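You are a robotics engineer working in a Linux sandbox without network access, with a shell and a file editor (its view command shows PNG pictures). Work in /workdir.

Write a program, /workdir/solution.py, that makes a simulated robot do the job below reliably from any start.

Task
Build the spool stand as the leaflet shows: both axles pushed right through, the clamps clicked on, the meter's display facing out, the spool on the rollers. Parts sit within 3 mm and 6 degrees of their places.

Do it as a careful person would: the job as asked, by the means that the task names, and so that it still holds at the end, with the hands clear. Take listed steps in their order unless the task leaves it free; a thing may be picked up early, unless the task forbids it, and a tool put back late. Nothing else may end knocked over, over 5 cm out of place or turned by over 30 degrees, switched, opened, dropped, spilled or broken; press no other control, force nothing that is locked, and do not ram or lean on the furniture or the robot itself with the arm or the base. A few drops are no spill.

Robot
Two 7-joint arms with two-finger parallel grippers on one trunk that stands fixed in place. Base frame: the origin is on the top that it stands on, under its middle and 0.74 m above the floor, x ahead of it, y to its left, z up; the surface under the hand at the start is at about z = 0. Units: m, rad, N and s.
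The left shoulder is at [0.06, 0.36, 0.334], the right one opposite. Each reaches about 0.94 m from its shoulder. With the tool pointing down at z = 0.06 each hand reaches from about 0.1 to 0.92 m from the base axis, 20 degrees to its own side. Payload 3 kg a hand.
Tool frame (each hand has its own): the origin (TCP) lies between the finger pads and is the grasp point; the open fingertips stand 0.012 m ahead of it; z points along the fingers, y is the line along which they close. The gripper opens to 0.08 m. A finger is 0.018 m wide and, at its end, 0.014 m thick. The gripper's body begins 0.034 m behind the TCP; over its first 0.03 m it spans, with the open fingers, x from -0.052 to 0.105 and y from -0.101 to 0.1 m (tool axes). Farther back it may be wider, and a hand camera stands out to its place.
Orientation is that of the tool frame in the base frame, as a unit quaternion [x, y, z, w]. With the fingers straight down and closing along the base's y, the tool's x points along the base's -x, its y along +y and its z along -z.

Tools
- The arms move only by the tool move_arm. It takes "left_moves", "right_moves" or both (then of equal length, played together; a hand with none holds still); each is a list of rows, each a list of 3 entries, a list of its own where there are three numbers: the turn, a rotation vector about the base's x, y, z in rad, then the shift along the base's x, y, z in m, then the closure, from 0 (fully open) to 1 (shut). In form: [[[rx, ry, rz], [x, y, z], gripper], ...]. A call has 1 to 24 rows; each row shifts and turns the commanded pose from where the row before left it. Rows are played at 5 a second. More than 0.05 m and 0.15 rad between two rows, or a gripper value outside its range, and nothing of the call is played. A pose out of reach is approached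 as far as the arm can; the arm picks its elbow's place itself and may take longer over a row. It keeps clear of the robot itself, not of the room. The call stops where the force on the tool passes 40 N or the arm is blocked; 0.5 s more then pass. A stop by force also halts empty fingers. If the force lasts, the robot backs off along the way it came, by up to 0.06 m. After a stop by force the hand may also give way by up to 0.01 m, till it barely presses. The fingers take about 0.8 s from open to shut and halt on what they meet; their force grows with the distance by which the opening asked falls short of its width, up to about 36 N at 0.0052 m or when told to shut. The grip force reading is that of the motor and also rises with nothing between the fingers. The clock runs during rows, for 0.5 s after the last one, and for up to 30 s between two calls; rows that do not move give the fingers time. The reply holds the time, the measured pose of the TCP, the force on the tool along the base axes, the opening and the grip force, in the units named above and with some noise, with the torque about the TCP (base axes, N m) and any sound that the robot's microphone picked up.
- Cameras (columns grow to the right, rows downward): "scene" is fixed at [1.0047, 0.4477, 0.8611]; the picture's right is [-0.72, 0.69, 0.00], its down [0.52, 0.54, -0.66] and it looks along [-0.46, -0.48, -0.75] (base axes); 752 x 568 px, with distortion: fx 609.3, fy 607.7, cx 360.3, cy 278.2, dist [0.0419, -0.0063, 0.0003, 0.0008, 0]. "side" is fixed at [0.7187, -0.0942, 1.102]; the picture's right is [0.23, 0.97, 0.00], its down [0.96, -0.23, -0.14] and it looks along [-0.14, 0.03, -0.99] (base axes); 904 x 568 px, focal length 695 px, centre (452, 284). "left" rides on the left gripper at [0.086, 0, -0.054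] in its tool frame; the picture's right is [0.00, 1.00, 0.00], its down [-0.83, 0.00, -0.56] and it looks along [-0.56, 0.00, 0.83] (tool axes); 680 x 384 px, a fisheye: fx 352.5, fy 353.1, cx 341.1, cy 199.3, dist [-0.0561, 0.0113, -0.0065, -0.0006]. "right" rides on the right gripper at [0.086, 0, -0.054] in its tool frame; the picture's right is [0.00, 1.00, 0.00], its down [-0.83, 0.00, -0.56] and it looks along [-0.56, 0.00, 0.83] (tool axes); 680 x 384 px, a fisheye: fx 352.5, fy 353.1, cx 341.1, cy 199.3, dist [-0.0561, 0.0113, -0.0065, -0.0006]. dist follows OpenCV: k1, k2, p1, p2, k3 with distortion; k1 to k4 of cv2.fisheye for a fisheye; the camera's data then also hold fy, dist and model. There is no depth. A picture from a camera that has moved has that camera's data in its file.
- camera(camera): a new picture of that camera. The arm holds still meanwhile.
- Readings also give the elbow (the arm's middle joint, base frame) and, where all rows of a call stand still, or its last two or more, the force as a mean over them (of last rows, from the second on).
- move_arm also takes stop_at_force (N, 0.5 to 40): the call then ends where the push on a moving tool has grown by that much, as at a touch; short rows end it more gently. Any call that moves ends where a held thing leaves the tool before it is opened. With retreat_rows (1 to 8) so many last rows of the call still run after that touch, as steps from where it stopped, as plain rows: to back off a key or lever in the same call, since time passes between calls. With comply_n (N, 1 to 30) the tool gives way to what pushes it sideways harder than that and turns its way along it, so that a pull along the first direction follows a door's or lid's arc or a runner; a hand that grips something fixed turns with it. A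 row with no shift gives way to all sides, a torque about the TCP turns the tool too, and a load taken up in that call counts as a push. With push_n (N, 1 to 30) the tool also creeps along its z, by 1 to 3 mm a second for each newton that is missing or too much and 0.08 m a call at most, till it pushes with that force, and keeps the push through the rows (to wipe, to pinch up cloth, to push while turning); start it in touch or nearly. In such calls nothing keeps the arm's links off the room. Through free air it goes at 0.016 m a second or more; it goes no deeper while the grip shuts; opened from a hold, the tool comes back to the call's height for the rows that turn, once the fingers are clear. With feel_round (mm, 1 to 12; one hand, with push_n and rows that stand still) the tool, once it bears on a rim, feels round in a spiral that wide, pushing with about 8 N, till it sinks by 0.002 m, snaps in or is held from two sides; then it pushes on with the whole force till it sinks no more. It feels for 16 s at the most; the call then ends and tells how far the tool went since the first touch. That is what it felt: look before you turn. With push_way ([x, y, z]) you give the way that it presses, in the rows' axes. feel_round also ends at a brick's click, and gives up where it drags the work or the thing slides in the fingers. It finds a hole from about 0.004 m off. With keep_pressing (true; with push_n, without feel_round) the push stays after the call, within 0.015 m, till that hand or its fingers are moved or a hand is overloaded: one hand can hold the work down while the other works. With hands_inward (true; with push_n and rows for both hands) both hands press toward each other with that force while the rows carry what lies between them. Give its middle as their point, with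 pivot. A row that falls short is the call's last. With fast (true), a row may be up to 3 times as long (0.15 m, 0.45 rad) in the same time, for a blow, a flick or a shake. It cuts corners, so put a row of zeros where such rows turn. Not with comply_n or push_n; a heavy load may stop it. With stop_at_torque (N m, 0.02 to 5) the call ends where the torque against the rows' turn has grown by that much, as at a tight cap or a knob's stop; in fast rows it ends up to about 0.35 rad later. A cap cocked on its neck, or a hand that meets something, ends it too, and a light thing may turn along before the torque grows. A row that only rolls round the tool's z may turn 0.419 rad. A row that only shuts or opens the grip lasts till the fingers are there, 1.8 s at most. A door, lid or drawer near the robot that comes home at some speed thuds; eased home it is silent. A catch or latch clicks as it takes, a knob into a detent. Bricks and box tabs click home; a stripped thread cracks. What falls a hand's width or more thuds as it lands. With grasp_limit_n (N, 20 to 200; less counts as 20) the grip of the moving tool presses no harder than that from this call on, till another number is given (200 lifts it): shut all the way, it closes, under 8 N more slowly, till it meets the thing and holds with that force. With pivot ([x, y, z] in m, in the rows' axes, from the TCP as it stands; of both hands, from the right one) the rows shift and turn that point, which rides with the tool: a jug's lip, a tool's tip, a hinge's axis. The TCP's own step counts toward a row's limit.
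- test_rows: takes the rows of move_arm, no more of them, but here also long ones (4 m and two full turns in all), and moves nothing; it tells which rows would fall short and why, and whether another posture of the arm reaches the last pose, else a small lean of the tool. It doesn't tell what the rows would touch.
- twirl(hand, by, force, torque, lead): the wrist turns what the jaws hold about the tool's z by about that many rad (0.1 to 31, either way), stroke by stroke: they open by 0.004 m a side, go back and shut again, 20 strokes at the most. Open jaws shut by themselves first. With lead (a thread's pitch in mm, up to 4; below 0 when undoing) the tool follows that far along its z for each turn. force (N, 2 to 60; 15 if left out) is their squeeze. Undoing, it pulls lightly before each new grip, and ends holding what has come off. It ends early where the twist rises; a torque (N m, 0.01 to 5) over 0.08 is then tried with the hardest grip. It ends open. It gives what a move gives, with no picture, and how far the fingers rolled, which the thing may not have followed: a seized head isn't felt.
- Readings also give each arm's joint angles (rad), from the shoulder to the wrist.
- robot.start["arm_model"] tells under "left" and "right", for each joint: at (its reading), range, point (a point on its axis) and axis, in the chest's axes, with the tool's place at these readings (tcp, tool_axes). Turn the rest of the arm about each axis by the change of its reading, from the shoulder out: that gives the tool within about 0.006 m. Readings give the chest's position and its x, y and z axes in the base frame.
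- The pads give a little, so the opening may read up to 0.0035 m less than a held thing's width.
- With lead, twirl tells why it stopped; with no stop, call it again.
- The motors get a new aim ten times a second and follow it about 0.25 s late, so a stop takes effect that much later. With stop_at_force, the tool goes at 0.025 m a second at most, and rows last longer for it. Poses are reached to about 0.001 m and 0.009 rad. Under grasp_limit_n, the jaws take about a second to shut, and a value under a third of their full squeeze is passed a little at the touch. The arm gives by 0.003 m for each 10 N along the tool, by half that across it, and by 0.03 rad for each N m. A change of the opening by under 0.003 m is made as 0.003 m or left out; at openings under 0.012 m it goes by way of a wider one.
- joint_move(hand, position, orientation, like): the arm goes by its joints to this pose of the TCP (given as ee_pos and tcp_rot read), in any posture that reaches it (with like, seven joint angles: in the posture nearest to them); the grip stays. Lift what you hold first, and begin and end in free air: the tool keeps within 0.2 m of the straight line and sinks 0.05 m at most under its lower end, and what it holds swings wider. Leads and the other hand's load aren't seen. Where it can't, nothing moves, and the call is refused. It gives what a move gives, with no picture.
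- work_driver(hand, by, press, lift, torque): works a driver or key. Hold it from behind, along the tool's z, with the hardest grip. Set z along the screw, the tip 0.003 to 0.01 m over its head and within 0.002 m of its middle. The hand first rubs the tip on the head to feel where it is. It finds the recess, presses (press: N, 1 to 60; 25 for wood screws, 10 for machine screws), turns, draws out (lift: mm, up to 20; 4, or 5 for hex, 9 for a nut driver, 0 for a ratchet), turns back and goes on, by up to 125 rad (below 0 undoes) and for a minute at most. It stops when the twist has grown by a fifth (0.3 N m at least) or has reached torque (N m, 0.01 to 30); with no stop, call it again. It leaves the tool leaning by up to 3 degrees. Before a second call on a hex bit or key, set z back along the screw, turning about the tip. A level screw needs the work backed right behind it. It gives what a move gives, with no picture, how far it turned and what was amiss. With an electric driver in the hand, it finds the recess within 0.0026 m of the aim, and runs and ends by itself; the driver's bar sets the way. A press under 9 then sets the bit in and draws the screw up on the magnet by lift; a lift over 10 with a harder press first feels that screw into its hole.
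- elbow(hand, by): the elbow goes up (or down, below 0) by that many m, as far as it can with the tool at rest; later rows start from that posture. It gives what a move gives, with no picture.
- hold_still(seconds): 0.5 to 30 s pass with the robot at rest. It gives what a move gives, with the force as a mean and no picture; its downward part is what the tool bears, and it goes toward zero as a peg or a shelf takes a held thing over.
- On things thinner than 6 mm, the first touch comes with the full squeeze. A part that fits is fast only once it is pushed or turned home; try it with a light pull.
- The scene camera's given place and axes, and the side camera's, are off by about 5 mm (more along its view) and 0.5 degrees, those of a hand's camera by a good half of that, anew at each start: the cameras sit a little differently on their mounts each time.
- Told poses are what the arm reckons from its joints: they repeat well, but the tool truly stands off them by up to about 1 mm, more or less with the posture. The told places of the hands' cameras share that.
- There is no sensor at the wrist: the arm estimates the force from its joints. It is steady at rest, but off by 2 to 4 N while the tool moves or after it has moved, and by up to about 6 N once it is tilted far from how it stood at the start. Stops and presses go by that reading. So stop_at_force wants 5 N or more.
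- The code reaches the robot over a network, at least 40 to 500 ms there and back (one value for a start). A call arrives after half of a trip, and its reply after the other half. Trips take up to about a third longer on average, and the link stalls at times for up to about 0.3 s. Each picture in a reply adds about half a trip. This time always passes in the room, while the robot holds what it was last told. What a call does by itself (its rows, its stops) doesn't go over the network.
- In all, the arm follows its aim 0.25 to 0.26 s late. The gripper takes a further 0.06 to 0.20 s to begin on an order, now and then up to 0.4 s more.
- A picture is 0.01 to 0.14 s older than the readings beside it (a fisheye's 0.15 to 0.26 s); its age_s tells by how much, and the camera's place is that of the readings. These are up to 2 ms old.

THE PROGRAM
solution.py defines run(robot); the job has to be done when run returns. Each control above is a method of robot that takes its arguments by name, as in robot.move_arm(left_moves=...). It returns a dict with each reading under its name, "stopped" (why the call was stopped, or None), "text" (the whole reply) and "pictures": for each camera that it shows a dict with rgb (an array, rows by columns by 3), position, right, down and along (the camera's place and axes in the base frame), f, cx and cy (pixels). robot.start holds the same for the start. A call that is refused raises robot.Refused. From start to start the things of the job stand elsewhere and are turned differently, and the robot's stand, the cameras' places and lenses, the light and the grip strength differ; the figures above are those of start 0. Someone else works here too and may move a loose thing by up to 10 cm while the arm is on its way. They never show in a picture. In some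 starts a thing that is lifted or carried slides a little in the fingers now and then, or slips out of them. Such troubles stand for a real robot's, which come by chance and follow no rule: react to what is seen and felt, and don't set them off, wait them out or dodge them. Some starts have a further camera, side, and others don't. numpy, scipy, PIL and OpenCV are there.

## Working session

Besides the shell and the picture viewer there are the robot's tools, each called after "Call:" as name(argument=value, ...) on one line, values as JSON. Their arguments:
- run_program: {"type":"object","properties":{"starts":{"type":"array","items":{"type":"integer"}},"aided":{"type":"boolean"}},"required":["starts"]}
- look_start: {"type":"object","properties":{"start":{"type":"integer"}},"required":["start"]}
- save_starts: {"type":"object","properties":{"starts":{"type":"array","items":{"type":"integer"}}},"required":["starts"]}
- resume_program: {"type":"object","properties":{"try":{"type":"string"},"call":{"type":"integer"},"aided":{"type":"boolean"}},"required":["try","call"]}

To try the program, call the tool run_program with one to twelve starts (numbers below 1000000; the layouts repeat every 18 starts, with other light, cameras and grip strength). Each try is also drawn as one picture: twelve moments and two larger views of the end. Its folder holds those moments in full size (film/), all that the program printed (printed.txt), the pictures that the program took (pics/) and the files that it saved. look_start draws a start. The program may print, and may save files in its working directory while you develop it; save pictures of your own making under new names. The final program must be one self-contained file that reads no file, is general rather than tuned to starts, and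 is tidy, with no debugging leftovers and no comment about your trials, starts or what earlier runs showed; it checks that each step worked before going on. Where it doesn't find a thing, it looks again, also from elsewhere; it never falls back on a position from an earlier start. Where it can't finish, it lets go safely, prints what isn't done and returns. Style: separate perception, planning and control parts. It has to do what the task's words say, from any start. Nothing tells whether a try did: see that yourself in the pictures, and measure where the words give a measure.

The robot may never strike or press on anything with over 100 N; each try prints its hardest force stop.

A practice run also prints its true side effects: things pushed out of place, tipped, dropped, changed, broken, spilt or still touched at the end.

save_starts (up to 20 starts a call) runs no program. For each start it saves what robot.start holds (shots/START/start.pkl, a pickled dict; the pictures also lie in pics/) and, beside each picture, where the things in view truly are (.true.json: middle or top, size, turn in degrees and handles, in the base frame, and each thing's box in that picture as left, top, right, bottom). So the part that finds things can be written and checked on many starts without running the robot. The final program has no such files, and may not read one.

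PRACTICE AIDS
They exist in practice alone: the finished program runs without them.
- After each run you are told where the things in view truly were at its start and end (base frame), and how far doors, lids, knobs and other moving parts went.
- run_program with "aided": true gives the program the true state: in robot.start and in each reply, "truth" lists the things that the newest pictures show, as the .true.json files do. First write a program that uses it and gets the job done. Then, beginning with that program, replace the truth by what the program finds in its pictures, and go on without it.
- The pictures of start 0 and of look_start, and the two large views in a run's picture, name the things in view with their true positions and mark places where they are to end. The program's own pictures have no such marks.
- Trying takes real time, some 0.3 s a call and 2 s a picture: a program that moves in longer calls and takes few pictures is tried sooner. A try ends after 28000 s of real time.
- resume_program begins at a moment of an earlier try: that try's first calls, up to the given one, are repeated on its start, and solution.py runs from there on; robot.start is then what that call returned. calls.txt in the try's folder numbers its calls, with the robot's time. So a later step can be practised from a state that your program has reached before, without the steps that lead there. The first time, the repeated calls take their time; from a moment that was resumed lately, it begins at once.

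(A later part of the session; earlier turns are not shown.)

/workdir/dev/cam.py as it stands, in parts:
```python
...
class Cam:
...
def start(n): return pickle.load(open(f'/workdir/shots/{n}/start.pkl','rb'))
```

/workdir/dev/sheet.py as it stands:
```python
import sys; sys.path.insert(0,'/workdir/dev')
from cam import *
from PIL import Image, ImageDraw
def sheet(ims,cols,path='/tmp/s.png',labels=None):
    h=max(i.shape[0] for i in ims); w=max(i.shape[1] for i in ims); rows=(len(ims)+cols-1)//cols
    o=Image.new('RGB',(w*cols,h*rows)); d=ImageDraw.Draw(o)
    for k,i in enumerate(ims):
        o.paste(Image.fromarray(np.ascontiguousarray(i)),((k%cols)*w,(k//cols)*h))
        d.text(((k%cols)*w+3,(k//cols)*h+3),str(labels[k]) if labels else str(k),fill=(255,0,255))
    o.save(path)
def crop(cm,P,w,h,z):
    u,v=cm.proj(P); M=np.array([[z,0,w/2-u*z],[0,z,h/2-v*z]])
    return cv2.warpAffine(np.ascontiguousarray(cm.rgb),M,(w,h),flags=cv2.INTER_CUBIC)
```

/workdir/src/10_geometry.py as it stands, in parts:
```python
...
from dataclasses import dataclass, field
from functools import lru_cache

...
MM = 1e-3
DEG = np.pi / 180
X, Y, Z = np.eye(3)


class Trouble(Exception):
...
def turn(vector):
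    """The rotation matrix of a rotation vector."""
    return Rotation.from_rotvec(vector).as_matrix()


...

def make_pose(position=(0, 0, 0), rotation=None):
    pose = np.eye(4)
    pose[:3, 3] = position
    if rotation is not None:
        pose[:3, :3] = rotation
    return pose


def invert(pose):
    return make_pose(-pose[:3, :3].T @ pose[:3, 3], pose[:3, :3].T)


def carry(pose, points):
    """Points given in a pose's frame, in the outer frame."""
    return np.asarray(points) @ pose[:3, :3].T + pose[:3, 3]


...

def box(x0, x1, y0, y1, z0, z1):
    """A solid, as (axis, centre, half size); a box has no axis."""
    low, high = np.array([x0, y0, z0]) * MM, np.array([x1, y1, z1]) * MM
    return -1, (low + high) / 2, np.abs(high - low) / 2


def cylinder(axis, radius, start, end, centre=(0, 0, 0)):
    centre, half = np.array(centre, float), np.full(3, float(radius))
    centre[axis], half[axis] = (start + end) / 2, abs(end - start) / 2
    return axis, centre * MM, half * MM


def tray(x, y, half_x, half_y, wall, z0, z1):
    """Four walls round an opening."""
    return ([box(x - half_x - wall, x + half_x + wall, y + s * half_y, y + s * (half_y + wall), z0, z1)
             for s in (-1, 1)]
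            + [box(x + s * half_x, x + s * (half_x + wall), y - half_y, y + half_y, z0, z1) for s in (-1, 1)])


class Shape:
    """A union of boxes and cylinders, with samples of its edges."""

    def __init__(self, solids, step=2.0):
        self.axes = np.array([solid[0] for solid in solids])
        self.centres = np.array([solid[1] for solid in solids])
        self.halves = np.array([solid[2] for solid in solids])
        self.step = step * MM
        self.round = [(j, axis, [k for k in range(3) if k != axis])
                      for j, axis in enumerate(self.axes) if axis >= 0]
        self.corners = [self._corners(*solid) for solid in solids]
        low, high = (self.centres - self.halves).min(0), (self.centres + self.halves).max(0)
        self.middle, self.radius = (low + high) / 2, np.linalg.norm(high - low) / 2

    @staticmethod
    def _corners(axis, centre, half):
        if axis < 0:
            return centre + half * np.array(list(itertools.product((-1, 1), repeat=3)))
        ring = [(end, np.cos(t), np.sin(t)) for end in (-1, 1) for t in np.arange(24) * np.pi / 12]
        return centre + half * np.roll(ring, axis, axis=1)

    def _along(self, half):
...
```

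View /tmp/s.png

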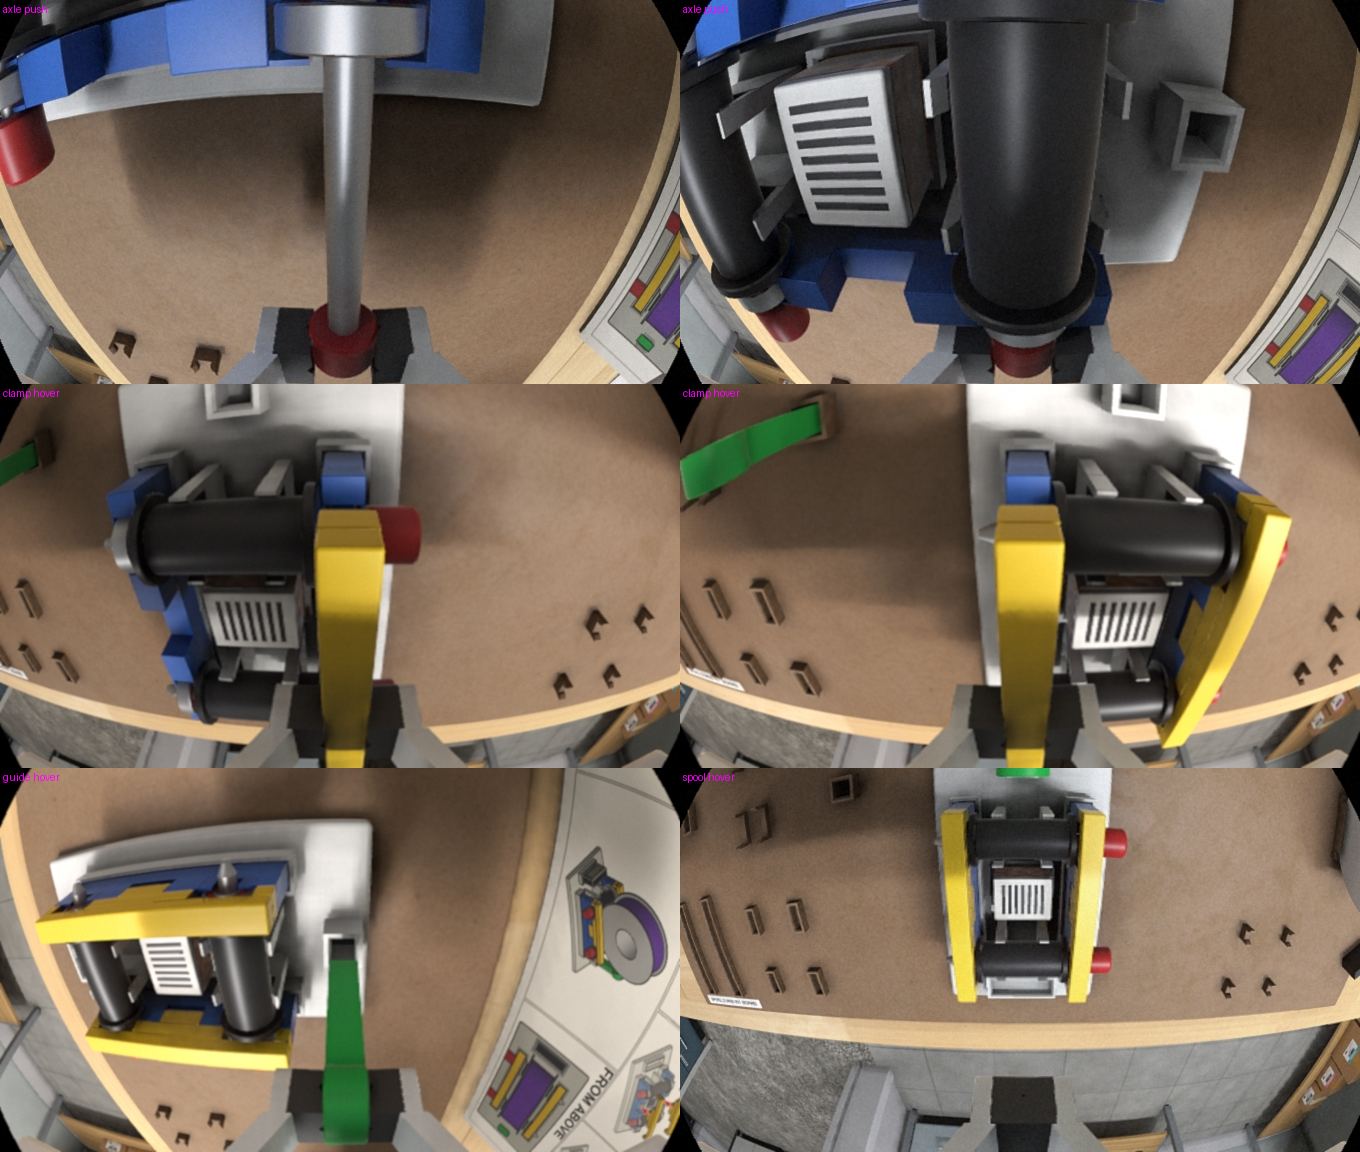

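```bash
cd /workdir && python3 - <<'E'
import sys; sys.path.insert(0,'dev')
from sheet import *
S=pickle.load(open('runs/006_start0/shots.pkl','rb'))
def cr(im,x0,x1,y0=270,y1=384,z=3.4): 
    return (255*(cv2.resize(im[y0:y1,x0:x1],None,fx=z,fy=z,interpolation=cv2.INTER_CUBIC)/255.)**.6).astype(np.uint8)
ims=[cr(S[0]['pic']['rgb'],90,290),cr(S[0]['pic']['rgb'],400,600),cr(S[1]['pic']['rgb'],140,340),cr(S[2]['pic']['rgb'],240,440)]
for n in (3,7):
    s=start(n); ims+=[cr(s['pictures']['right']['rgb'],90,290)]
sheet(ims,2)
E
```

```text
(no output)
```

View /tmp/s.png

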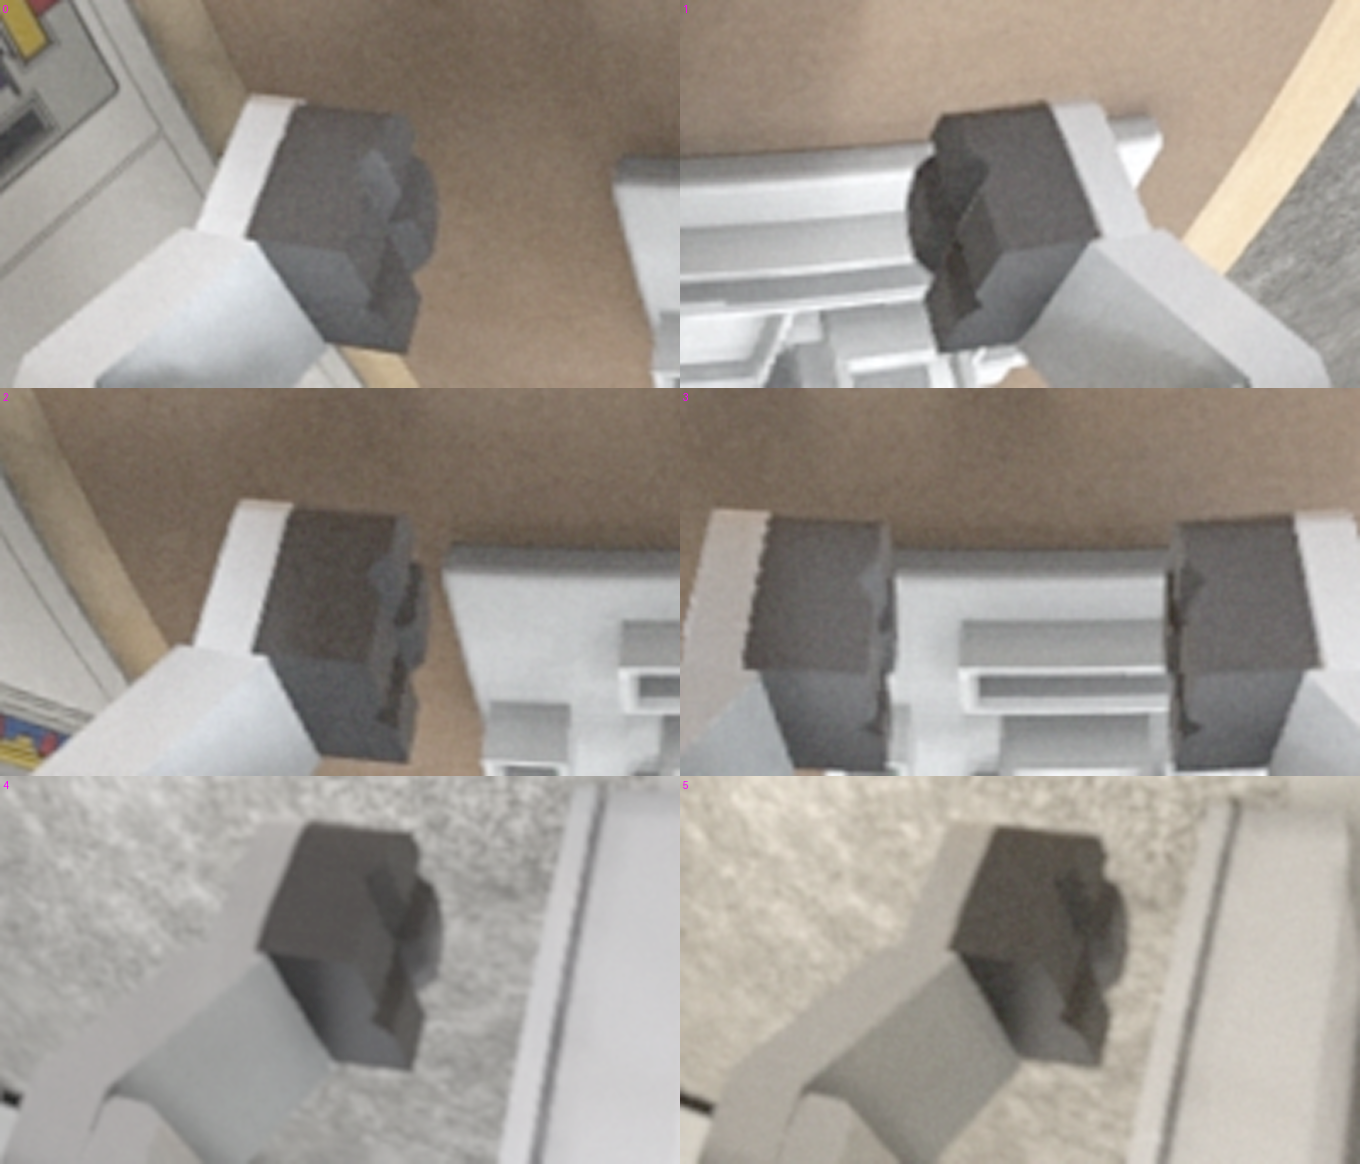

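```bash
cd /workdir && python3 - <<'E'
import sys; sys.path.insert(0,'dev')
from sheet import *
S=pickle.load(open('runs/005_start0/shots.pkl','rb')); C=[Cam(s['pic']) for s in S]
S9=pickle.load(open('runs/009_start0/shots.pkl','rb'))
ims=[crop(C[i],[.553,.408,.024],440,330,2.6) for i in (18,19,20)]
ims+=[crop(C[i],[.57,-.135,.022],440,330,2.8) for i in (45,47)]+[cv2.resize(S9[1]['pic']['rgb'][160:384,190:490],(440,330))]
ims+=[crop(C[i],[.41,.32,.08],440,330,1.1) for i in (21,22)]+[crop(C[41],[.589,-.265,.019],440,330,4)]
ims=[(255*(i/255.)**.75).astype(np.uint8) for i in ims]
sheet(ims,3)
E
```

```text
(no output)
```

View /tmp/s.png

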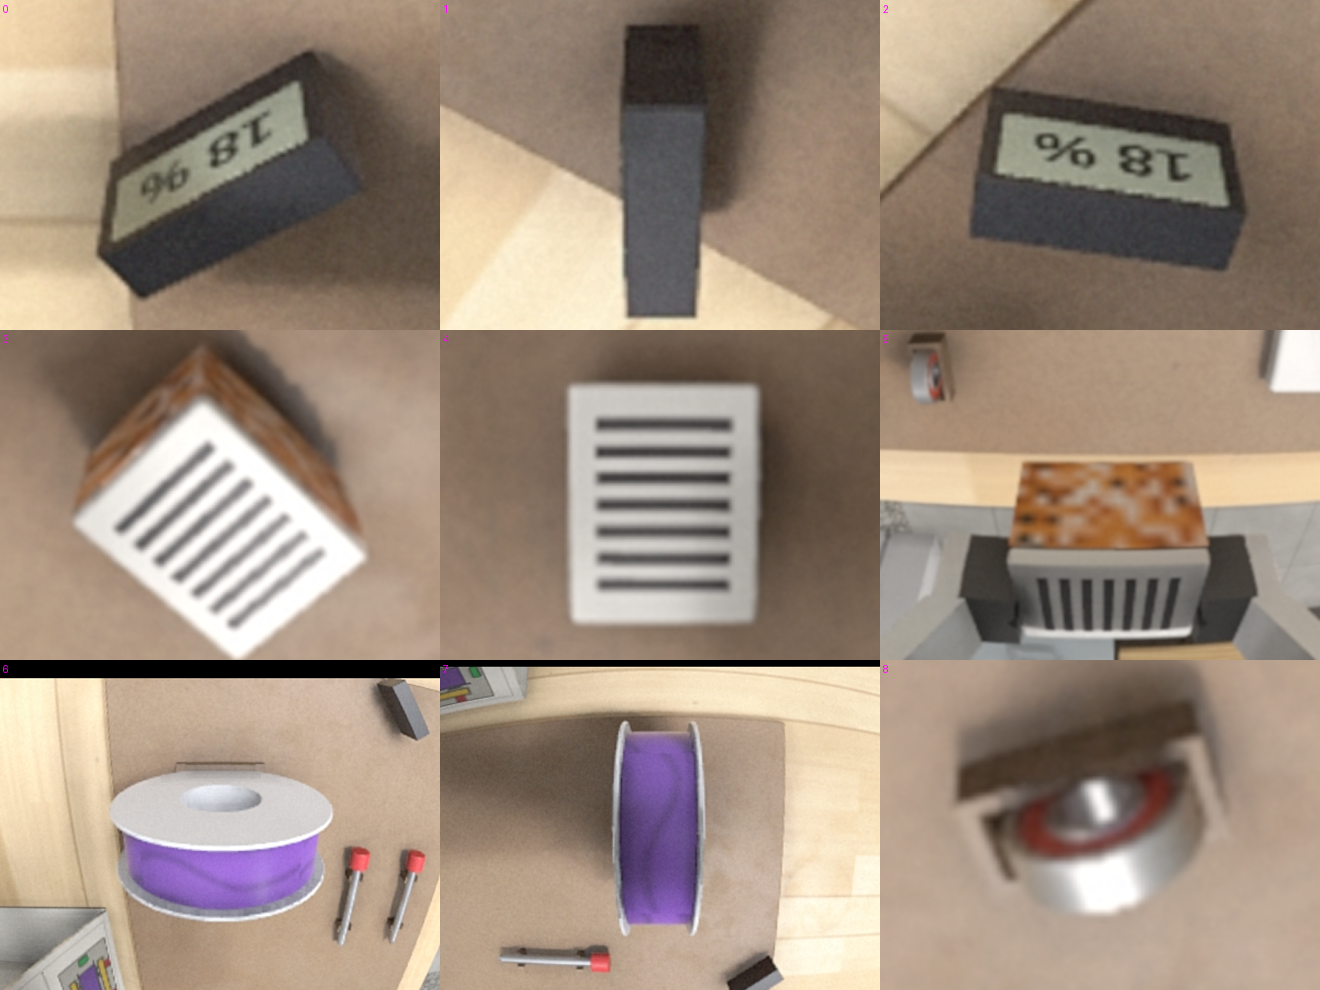

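```bash
cd /workdir
python3 - <<'E'
s=open('src/10_geometry.py').read()
i=s.index('def box(')
s=s[:i]+'''def box(x0, x1, y0, y1, z0, z1):
    """A solid, as (axis, centre, half size); a box has no axis."""
    low, high = np.array([x0, y0, z0]) * MM, np.array([x1, y1, z1]) * MM
    return -1, (low + high) / 2, np.abs(high - low) / 2


def cylinder(axis, radius, start, end, centre=(0, 0, 0)):
    centre, half = np.array(centre, float), np.full(3, float(radius))
    centre[axis], half[axis] = (start + end) / 2, abs(end - start) / 2
    return axis, centre * MM, half * MM


def tray(x, y, half_x, half_y, wall, z0, z1):
    """Four walls round an opening."""
    return ([box(x - half_x - wall, x + half_x + wall, y + s * half_y, y + s * (half_y + wall), z0, z1)
             for s in SIGNS]
            + [box(x + s * half_x, x + s * (half_x + wall), y - half_y, y + half_y, z0, z1) for s in SIGNS])


class Shape:
    """A union of boxes and cylinders, given by colour, whose edges are sampled every `step` mm."""

    def __init__(self, step=2.0, **by_colour):
        solids = [solid for group in by_colour.values() for solid in group]
        self.colours = [colour for colour, group in by_colour.items() for _ in group]
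        self.axes, self.centres, self.halves = (np.array(column) for column in zip(*solids))
        self.step = step * MM
        self.cylinders = [(j, axis, [k for k in range(3) if k != axis])
                          for j, axis in enumerate(self.axes) if axis >= 0]
        self.corners = [self._corners(*solid) for solid in solids]
        self.wires = [self._wire(*solid) for solid in solids]
        self.low, self.high = (self.centres - self.halves).min(0), (self.centres + self.halves).max(0)
        self.middle, self.radius = (self.low + self.high) / 2, np.linalg.norm(self.high - self.low) / 2

    @staticmethod
    def _corners(axis, centre, half):
        if axis < 0:
            return centre + half * np.array(list(itertools.product(SIGNS, repeat=3)))
        ring = [(end, np.cos(t), np.sin(t)) for end in SIGNS for t in np.arange(24) * np.pi / 12]
        return centre + half * np.roll(ring, axis, axis=1)

    def _wire(self, axis, centre, half):
        """Points all along one solid's edges, and round its side if it is a cylinder."""
        spans = [np.linspace(-1, 1, int(2 * h / self.step) + 2) for h in half]
        if axis < 0:
            unit = [np.roll([(t, a, b) for t in spans[k] for a in SIGNS for b in SIGNS], k, axis=1) for k in range(3)]
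            return centre + half * np.vstack(unit)
        ring = [(along, np.cos(t), np.sin(t)) for along in spans[axis] for t in np.arange(24) * np.pi / 12]
        return centre + half * np.roll(ring, axis, axis=1)

    def _along(self, half):
        count = max(1, int((2 * half - 1.5 * MM) / self.step))
        return ((np.arange(count) + 0.5) / count * 2 - 1) * max(0, 1 - 0.75 * MM / half)

    @cached_property
    def creases(self):
        """Points and tangents of the edges of the union."""
        rows = []
        for axis, centre, half in zip(self.axes, self.centres, self.halves):
            if axis >= 0:
                count = int(9 * half[axis - 1] / self.step)
                for end, t in itertools.product(SIGNS, np.arange(count) * 2 * np.pi / count):
                    rows.append((centre + half * np.roll((end, np.cos(t), np.sin(t)), axis),
                                 np.roll((0, -np.sin(t), np.cos(t)), axis), np.roll(X, axis)))
                continue
            for k in np.flatnonzero(half > 1.4 * MM):
                for t, a, b in itertools.product(self._along(half[k]), SIGNS, SIGNS):
                    rows.append((centre + half * np.roll((t, a, b), k), np.roll(X, k), np.roll(Y, k)))
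        points, tangents, sides = np.array(rows).transpose(1, 0, 2)
        filled = sum(self.distance(points + 0.05 * MM * (a * sides + b * np.cross(tangents, sides))) < 0
                     for a in SIGNS for b in SIGNS)
        return points[filled % 2 == 1], tangents[filled % 2 == 1]

    def edges(self, eye):
        """Points and tangents of the creases and of the cylinders' limbs that are in sight of a point."""
        points, tangents = ([part] for part in self.creases)
        for j, axis, _ in self.cylinders:
            _, u, v = np.roll(eye - self.centres[j], -axis)
            spread = np.arccos(min(1.0, self.halves[j, axis - 1] / np.hypot(u, v)))
            limbs = [(along, np.cos(t), np.sin(t)) for along in self._along(self.halves[j, axis])
                     for t in np.arctan2(v, u) + spread * np.array(SIGNS)]
            points.append(self.centres[j] + self.halves[j] * np.roll(limbs, axis, axis=1))
            tangents.append(np.tile(np.roll(X, axis), (len(limbs), 1)))
        points, tangents = np.vstack(points), np.vstack(tangents)
        seen = self.entries(eye, points, -0.15 * MM).min(1) >= 1
        return points[seen], tangents[seen]

    def distance(self, points):
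        """Signed distance of points from the surface."""
        offsets = points[:, None] - self.centres
        excess = np.abs(offsets) - self.halves
        for j, _, across in self.cylinders:
            excess[:, j, across[0]] = np.linalg.norm(offsets[:, j, across], axis=1) - self.halves[j, across[0]]
            excess[:, j, across[1]] = -1
        return (np.linalg.norm(np.maximum(excess, 0), axis=2) + np.minimum(excess.max(2), 0)).min(1)

    def entries(self, eye, points, margin):
        """At what share of the way from the eye to each point each solid, grown by a margin, is entered."""
        halves = np.maximum(self.halves + margin, 1e-5)
        origin, ray = (eye - self.centres) / halves, (points - eye)[:, None] / halves + 1e-12
        first, second = (-1 - origin) / ray, (1 - origin) / ray
        enter, leave = np.minimum(first, second).max(2), np.maximum(first, second).min(2)
        for j, _, across in self.cylinders:
            start, way = origin[j, across], ray[:, j, across]
            a, b = (way ** 2).sum(1), way @ start
            root = np.sqrt(np.maximum(b * b - a * (start @ start - 1), 0))
            enter[:, j] = np.maximum(enter[:, j], (-b - root) / a)
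            leave[:, j] = np.minimum(leave[:, j], (-b + root) / a)
        return np.where((enter < leave) & (leave > 0), enter, np.inf)


@dataclass(eq=False)
class Body:
    """A shape at a pose."""
    shape: Shape
    pose: np.ndarray

    @property
    def middle(self):
        return carry(self.pose, self.shape.middle)

    @property
    def corners(self):
        return carry(self.pose, np.vstack(self.shape.corners))

    @property
    def wire(self):
        return carry(self.pose, np.vstack(self.shape.wires))

    def entries(self, eye, points, margin=0.0):
        inverse = invert(self.pose)
        return self.shape.entries(carry(inverse, eye), carry(inverse, points), margin)

    def gap_to_points(self, points, limit):
        """The least distance to any of the points, or the limit if that is less."""
        points = carry(invert(self.pose), points)
        near = points[((points > self.shape.low - limit) & (points < self.shape.high + limit)).all(1)]
        return min(limit, self.shape.distance(near).min()) if len(near) else limit

    def gap(self, others, limit):
        """The least distance to any of the other bodies, or the limit if that is less."""
        wire = self.wire
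        for other in others:
            if np.linalg.norm(other.middle - self.middle) < other.shape.radius + self.shape.radius + limit:
                limit = other.gap_to_points(wire, limit)
                limit = self.gap_to_points(other.wire, limit)
        return limit
'''
s=s.replace("from functools import lru_cache","from functools import cached_property, lru_cache").replace("X, Y, Z = np.eye(3)\n","X, Y, Z = np.eye(3)\nSIGNS = (-1, 1)\n")
open('src/10_geometry.py','w').write(s)
E
cat > src/30_camera.py <<'E'


# ---------------------------------------------------------------------------------------------
# Perception: pictures and edge fitting
# ---------------------------------------------------------------------------------------------

class Picture:
    """A picture with its camera's pose and lens, and the bodies that ride in front of that camera."""

    def __init__(self, data, mount=np.eye(4), screens=()):
        self.rgb = np.asarray(data["rgb"], np.float32)
        axes = Rotation.from_matrix(np.column_stack([data["right"], data["down"], data["along"]])).as_matrix()
        self.pose = make_pose(data["position"], axes) @ mount
        self.eye = self.pose[:3, 3]
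        self.size = np.array(self.rgb.shape[1::-1])
        self.focal = np.array([data["f"], data.get("fy", data["f"])])
        self.centre = np.array([data["cx"], data["cy"]])
        self.fisheye = data.get("model") == "fisheye"
        self.dist = np.array(data.get("dist", np.zeros(5)), float)
        self.screens = list(screens)

    def project(self, points):
        """The pixels of points; those outside the lens's field come out far off the picture."""
        x, y, z = np.moveaxis((points - self.eye) @ self.pose[:3, :3], -1, 0)
        off_axis = np.arctan2(np.hypot(x, y), z)
        if self.fisheye:
            scale = off_axis * np.polyval([*self.dist[::-1], 1], off_axis ** 2) / (np.hypot(x, y) + 1e-12)
            u, v = x * scale, y * scale
        else:
            k1, k2, p1, p2, k3 = self.dist
            x, y = x / np.maximum(z, 1e-6), y / np.maximum(z, 1e-6)
            square = x * x + y * y
            scale = np.polyval([k3, k2, k1, 1], square)
            u = x * scale + 2 * p1 * x * y + p2 * (square + 2 * x * x)
            v = y * scale + 2 * p2 * x * y + p1 * (square + 2 * y * y)
        pixels = np.stack([u, v], -1) * self.focal + self.centre
        return np.where(off_axis[..., None] < (1.06 if self.fisheye else 0.85), pixels, -1000.0)

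    def inside(self, pixels, border):
        return ((pixels > border) & (pixels < self.size - 1 - border)).all(-1)

    def shows(self, points, others):
        """Which points are in the picture with nothing in front of them."""
        shown = self.inside(self.project(points), 5)
        for body in (*self.screens, *others):
            if shown.any():
                shown[shown] = body.entries(self.eye, points[shown], 0.5 * MM).min(1) >= 1
        return shown


def sample(image, pixels, outside=None):
    """An image's values at a grid of pixels; off the image, those of its border or the value given."""
    pixels = pixels.astype(np.float32)
    mode = cv2.BORDER_REPLICATE if outside is None else cv2.BORDER_CONSTANT
    return cv2.remap(image, pixels[..., 0], pixels[..., 1], cv2.INTER_LINEAR, borderMode=mode,
                     borderValue=(outside or 0,) * 4)


def find_steps(picture, pixels, normals, reach):
    """The offsets and weights of the clearest steps in colour along a line through each pixel."""
    pitch = 1 / 3
    offsets = np.arange(-reach - 2, reach + 2, pitch)
    lines = pixels[:, None] + offsets[:, None] * normals[:, None]
    tangents = normals[:, None, ::-1] * (1, -1)
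    colours = sum(sample(picture.rgb, lines + side * tangents) for side in (-2, -1, 0, 1, 2)) / 5
    slope = np.linalg.norm(gaussian_filter1d(colours, 0.7 / pitch, axis=1, order=1), axis=2) / pitch
    before, here, after = slope[:, :-2], slope[:, 1:-1], slope[:, 2:]
    contrast = np.maximum(here - 2.5, 0) / (colours[:, 1:-1].mean(2) + 40)
    weights = np.where((here >= before) & (here > after), contrast / (contrast + 0.06), 0)
    places = offsets[1:-1] + pitch * np.clip((before - after) / (2 * (before - 2 * here + after) - 1e-9), -1, 1)
    best = np.argsort(-weights, axis=1)[:, :3 + int(reach / 4)]
    return np.take_along_axis(places, best, 1), np.take_along_axis(weights, best, 1)


def visible_edges(picture, body, others, frame, most):
    """Pixels on a body's edges, their normals, and how they move along these as the body moves in a frame."""
    points, tangents = body.shape.edges(carry(invert(body.pose), picture.eye))
    points, tangents = carry(body.pose, points), tangents @ body.pose[:3, :3].T
    along = (picture.project(points + 0.1 * MM * tangents) - picture.project(points)) / 0.1
    length = np.linalg.norm(along, axis=1)
    chosen = np.flatnonzero(picture.shows(points, others) & (length > 0.3) & (length < 50))
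    chosen = chosen[np.linspace(0, len(chosen) - 1, min(most, len(chosen))).astype(int)]
    points, normals = points[chosen], along[chosen, ::-1] * (1, -1) / length[chosen, None]
    pixels = picture.project(points)
    slopes = np.column_stack([((picture.project(points + 1e-6 * axis) - pixels) * normals).sum(1) / 1e-6
                              for axis in frame[:3, :3].T])
    return pixels, normals, np.hstack([slopes, np.cross(carry(invert(frame), points), slopes)])


def fit_edges(body, pictures, others, spread, frame=None):
    """Lays a body's edges on those in the pictures; gives its pose and the share of its edges found.

    `spread` tells how far (mm along, then degrees about the axes of `frame`) the body may be from its
    pose. The search starts from many poses within that, and then narrows in on the best of them.
    """
    frame = make_pose(body.middle) if frame is None else frame
    spread = np.array(spread) * np.repeat([MM, DEG], 3)
    random = np.random.default_rng(0)
    change, found = np.zeros(6), 0.0

    def changed():
        return frame @ make_pose(change[:3], turn(change[3:])) @ invert(frame) @ body.pose

    for starts, share, most in ((120, 1.0, 160), (30, 0.25, 300), (1, 0.0, 700), (1, 0.0, 700)):
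        views = [visible_edges(picture, Body(body.shape, changed()), others, frame, most) for picture in pictures]
        slopes = np.vstack([view[2] for view in views]) * spread
        if len(slopes) < 12:
            return changed(), 0.0
        scatter = share * np.sqrt((slopes ** 2).sum(1).mean())
        steps = [find_steps(picture, *view[:2], np.clip(3 * scatter, 4, 48))
                 for picture, view in zip(pictures, views) if len(view[0])]
        places, weights = (np.vstack(column).astype(np.float32) for column in zip(*steps))
        tries = random.normal(0, 1.2 * share, (starts, 6))
        tries[0] = 0
        trust = min(0.6, 150 / len(slopes))
        for width in np.geomspace(np.clip(scatter / 2.5, 1, 6), 1.2 if starts > 1 else 0.7, 7):
            misses = places - (tries @ slopes.T).astype(np.float32)[..., None]
            pulls = weights * np.exp(-0.5 * (misses / np.float32(width)) ** 2)
            total = pulls.sum(2)
            weighted = (trust / width * total / (total + 0.3))[..., None] * slopes
            pull = np.einsum("kmi,km->ki", weighted, (pulls * misses).sum(2) / (total + 1e-9))
            pull -= tries + change / spread
            tries += np.linalg.solve(weighted.transpose(0, 2, 1) @ slopes + np.eye(6), pull[..., None])[..., 0]
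        best = np.argmax(pulls.max(2).mean(1) - 0.004 * ((tries + change / spread) ** 2).sum(1))
        change += tries[best] * spread
        found = ((np.abs(misses[best]) < 1.2) & (weights > 0.25)).any(1).mean()
    return changed(), found
E
cat > dev/load.py <<'E'
"""exec all src files into a namespace: from load import *"""
import glob, pickle, sys, time, json
sys.path.insert(0,'/workdir/dev')
for _f in sorted(glob.glob('/workdir/src/*.py')): exec(compile(open(_f).read(),_f,'exec'),globals())
from PIL import Image, ImageDraw
np.set_printoptions(precision=2,suppress=True,linewidth=200)
def start(n): return pickle.load(open(f'/workdir/shots/{n}/start.pkl','rb'))
STARTS=[*range(20),21,24,34,1000,5003,77777]
def sheet(ims,cols,path='/tmp/s.png',labels=None):
    h=max(i.shape[0] for i in ims); w=max(i.shape[1] for i in ims); rows=(len(ims)+cols-1)//cols
    o=Image.new('RGB',(w*cols,h*rows)); d=ImageDraw.Draw(o)
    for k,i in enumerate(ims):
        o.paste(Image.fromarray(np.ascontiguousarray(i.astype(np.uint8))),((k%cols)*w,(k//cols)*h))
        d.text(((k%cols)*w+3,(k//cols)*h+3),str(labels[k]) if labels else str(k),fill=(255,0,255))
    o.save(path)
def overlay(pic,bodies,others=(),centre=None,w=680,h=384,z=1.0,gam=0.75):
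    u0=pic.size/2 if centre is None else (pic.project(np.array(centre)) if len(centre)==3 else np.array(centre))
    M=np.array([[z,0,w/2-u0[0]*z],[0,z,h/2-u0[1]*z]])
    im=cv2.warpAffine(pic.rgb,M,(w,h),flags=cv2.INTER_CUBIC); im=(255*(np.clip(im,0,255)/255)**gam).astype(np.uint8)
    for b in bodies:
        px,_,_=visible_edges(pic,b,[o for o in (*others,*bodies) if o is not b],np.eye(4),5000)
        for q in (px-u0)*z+[w/2,h/2]:
            if z>1.5: cv2.circle(im,(int(round(q[0])),int(round(q[1]))),1,(255,0,0),-1)
            elif 0<=q[0]<w-1 and 0<=q[1]<h-1: im[int(round(q[1])),int(round(q[0]))]=(255,0,0)
    return im
def tool_pose(r,side): return make_pose(r[side+'_ee_pos'],Rotation.from_quat(r[side+'_tcp_rot']).as_matrix())
def six(p): return np.r_[p[:3,3]*1000,Rotation.from_matrix(p[:3,:3]).as_rotvec(degrees=True)]
E
cat > /tmp/t1.py <<'E'
import sys; sys.path.insert(0,'/workdir/dev')
from load import *
def tips(w,t=9.5,b=-6,e=12,o=14,hx=9):
    return Shape(step=1.0,dark=[box(-hx,hx,s*(w/2+1),s*(w/2+t),b,e) for s in SIGNS])
rows=[];ims=[]
for n in STARTS:
    s=start(n)
    for side in('left','right'):
        T=tool_pose(s,side); p=Picture(s['pictures'][side]); t0=time.time()
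        pose,f=fit_edges(Body(tips(80),T),[p],[],[3,3,3,.3,.3,.3],p.pose)
        d=six(invert(T)@pose); rows.append(d); 
        if n<4: print(n,side,d,round(f,2),round(time.time()-t0,2), six(invert(T)@p.pose))
        if len(ims)<6 and n in (0,3,7): ims.append(np.hstack([overlay(p,[Body(tips(80),pose)],centre=(u,335),w=340,h=380,z=4) for u in (190,490)]))
print(np.mean(rows,0),np.std(rows,0)); sheet(ims,2)
E
python3 /tmp/t1.py
```

```text
0 left [ 0.61 -0.19 -3.5  -0.01  0.03 -0.04] 0.57 0.06 [ 86.6   -0.5  -54.7  -26.75 -26.86  87.11]
0 right [-1.73  0.64  1.16 -0.15  0.03  0.21] 0.6 0.05 [ 86.1   -0.2  -54.3  -26.78 -26.85  87.14]
1 left [ 1.49  2.35 -4.09  0.04  0.04 -0.09] 0.62 0.04 [ 86.7    0.   -54.5  -26.73 -26.83  87.04]
1 right [-0.54 -1.87  1.96  0.    0.11  0.01] 0.53 0.05 [ 86.6   -0.6  -54.4  -26.74 -26.82  87.04]
2 left [-0.2  -1.12  0.93 -0.02  0.11 -0.04] 0.69 0.04 [ 85.39   0.19 -54.27 -26.74 -26.7   87.14]
2 right [ 0.28  2.67  2.15 -0.09  0.07  0.02] 0.65 0.04 [ 85.91   0.   -54.33 -26.81 -26.76  87.06]
3 left [ 4.38 -2.58 -3.12  0.1   0.09 -0.06] 0.55 0.04 [ 86.4   -1.01 -54.5  -26.79 -26.67  87.04]
3 right [ 1.78 -0.26  2.87  0.1   0.05 -0.02] 0.59 0.05 [ 86.1   -0.6  -54.3  -26.77 -26.72  87.02]
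[-0.12 -0.27  0.57 -0.01  0.07  0.01] [2.3  1.82 3.15 0.15 0.07 0.1 ]
```

View /tmp/s.png

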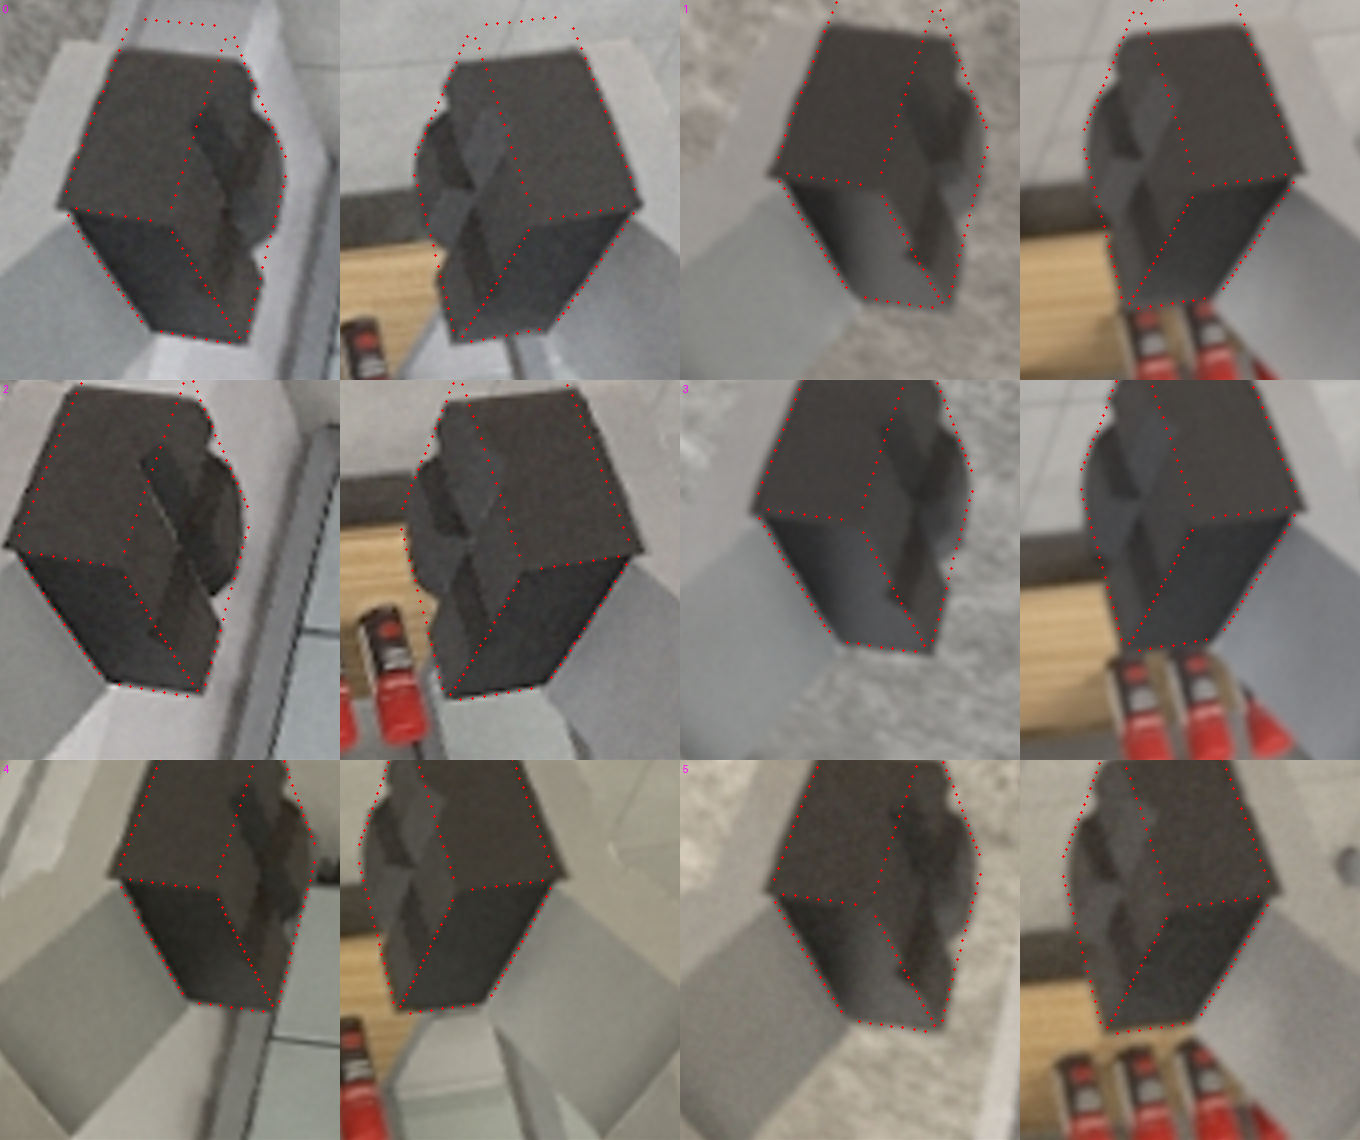

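```bash
cd /workdir && grep '^g ' runs/006_start0/printed.txt | cut -c1-260; cat > /tmp/t2.py <<'E'
import sys; sys.path.insert(0,'/workdir/dev')
from load import *
from cam import Cam
import re
S=pickle.load(open('runs/006_start0/shots.pkl','rb'))
L=[l for l in open('runs/006_start0/printed.txt') if l.startswith('g ')]
from scipy.optimize import least_squares
P=[];T=[];W=[]
for s,l in zip(S[:5],L):
    m=re.search(r'pos (\[.*?\]) (\[.*?\]).* w (\S+)',l); t=make_pose(eval(m[1]),Rotation.from_quat(eval(m[2])).as_matrix()); T.append(t); W.append(float(m[3])*1000)
    p=Picture(s['pic']); P.append(p); print(six(invert(t)@p.pose))
W=[80,48,24,12,0]
def segs(d,w):
    t,zb,zt,hx,bx,o=d; out=[]
    for s in SIGNS:
        y=lambda v:s*(w/2+v)
        out+=[((hx,y(3),zt),(hx,y(t-1),zt)),((hx,y(t),zb+1),(hx,y(t),zt-1)),((-hx,y(3),zb),(-hx,y(t-2),zb)),((hx,y(3),zb),(hx,y(t-1),zb)),((bx,y(o),zb+2),(bx,y(o),zt-2))]
    return np.array([[np.array(a)+(np.array(b)-a)*k for k in np.linspace(0,1,8)] for a,b in out])*MM
import copy
M0=invert(T[0])@P[0].pose
def proj(x,i):
    p=copy.copy(P[i]); p.pose=M0@make_pose(x[:3]*MM,turn(x[3:6]*DEG)); p.eye=p.pose[:3,3]; return p.project(segs(x[6:],W[i]))
x=np.array([-.55,-1.31,4.39,.12,.13,-.11,9.5,-6,8.5,9,8,14]); x0=x.copy()
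for sig in (4,3,2,1.5,1,1):
    ob=[]
    for i in range(5):
        uv=proj(x,i); d=uv[:,-1]-uv[:,0]; d/=np.linalg.norm(d,axis=1)[:,None]; n=np.repeat(d[:,::-1]*(1,-1),8,0); uv=uv.reshape(-1,2)
        pl,w=find_steps(P[i],uv,n,3*sig); k=(w*np.exp(-pl**2/2/sig**2)).argmax(1); r=np.arange(len(k)); ob.append((uv+n*pl[r,k][:,None],n,w[r,k]))
    f=lambda x:np.r_[np.concatenate([((proj(x,i).reshape(-1,2)-o[0])*o[1]).sum(1)*o[2] for i,o in enumerate(ob)]),(x-x0)/np.array([3,3,3,.05,.05,.05,3,3,3,3,3,3])*.5]
    r=least_squares(f,x,loss='soft_l1',f_scale=0.4); x=r.x
print(x,np.median(np.abs(r.fun))); print(np.sqrt(np.diag(np.linalg.inv(r.jac.T@r.jac)))*.4)
ims=[]
for i,u in ((0,190),(0,490),(2,300),(4,341)):
    im=overlay(P[i],[],centre=(u,335),w=600,h=450,z=5)
    for q in (proj(x,i).reshape(-1,2)-(u,335))*5+(300,225): cv2.circle(im,(int(round(q[0])),int(round(q[1]))),1,(255,0,0),-1)
    ims.append(im)
sheet(ims,2)
E
python3 /tmp/t2.py
```

```text
g t 6.1 cmd [0.45 0.15 0.1 ] pos [0.4499, 0.1495, 0.0995] [0.707, 0.707, 0.0, -0.001] F [-1.3, -0.7, 0.8] T [-0.08, -0.12, 0.13] w 0.08 0.1 q [0.476, 0.169, 0.017, 2.587, -0.009, 0.389, -1.07]
g t 9.5 cmd [0.45 0.15 0.1 ] pos [0.4499, 0.1495, 0.0994] [0.707, 0.707, 0.0, -0.001] F [-1.2, -0.7, 0.9] T [-0.07, -0.11, 0.13] w 0.048 0.1 q [0.476, 0.169, 0.017, 2.587, -0.009, 0.389, -1.07]
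g t 12.7 cmd [0.45 0.15 0.1 ] pos [0.4499, 0.1495, 0.0994] [0.707, 0.707, 0.0, -0.001] F [-1.2, -0.8, 0.8] T [-0.06, -0.1, 0.13] w 0.0242 0.0 q [0.476, 0.169, 0.017, 2.587, -0.009, 0.389, -1.07]
g t 15.9 cmd [0.45 0.15 0.1 ] pos [0.4499, 0.1495, 0.0994] [0.707, 0.707, 0.0, -0.001] F [-1.1, -0.6, 0.9] T [-0.09, -0.09, 0.13] w 0.0121 0.1 q [0.476, 0.169, 0.017, 2.587, -0.009, 0.389, -1.07]
g t 19.1 cmd [0.45 0.15 0.1 ] pos [0.4499, 0.1495, 0.0994] [0.707, 0.707, 0.0, -0.001] F [-1.2, -0.8, 0.7] T [-0.05, -0.1, 0.12] w 0.0 28.0 q [0.476, 0.169, 0.017, 2.587, -0.009, 0.389, -1.07]
[ 85.68  -0.38 -54.78 -26.78 -26.86  87.11]
[ 85.68  -0.38 -54.78 -26.78 -26.86  87.11]
[ 85.68  -0.38 -54.78 -26.78 -26.86  87.11]
[ 85.68  -0.38 -54.78 -26.78 -26.86  87.11]
[ 85.68  -0.38 -54.78 -26.78 -26.86  87.11]
[-0.24 -1.52  4.04  0.13  0.12 -0.08  9.34 -6.17  8.84  8.62  8.64 14.2 ] 0.15825728748912998
[0.07 0.79 1.16 0.04 0.04 0.03 0.04 1.4  1.4  0.04 0.19 0.07]
```

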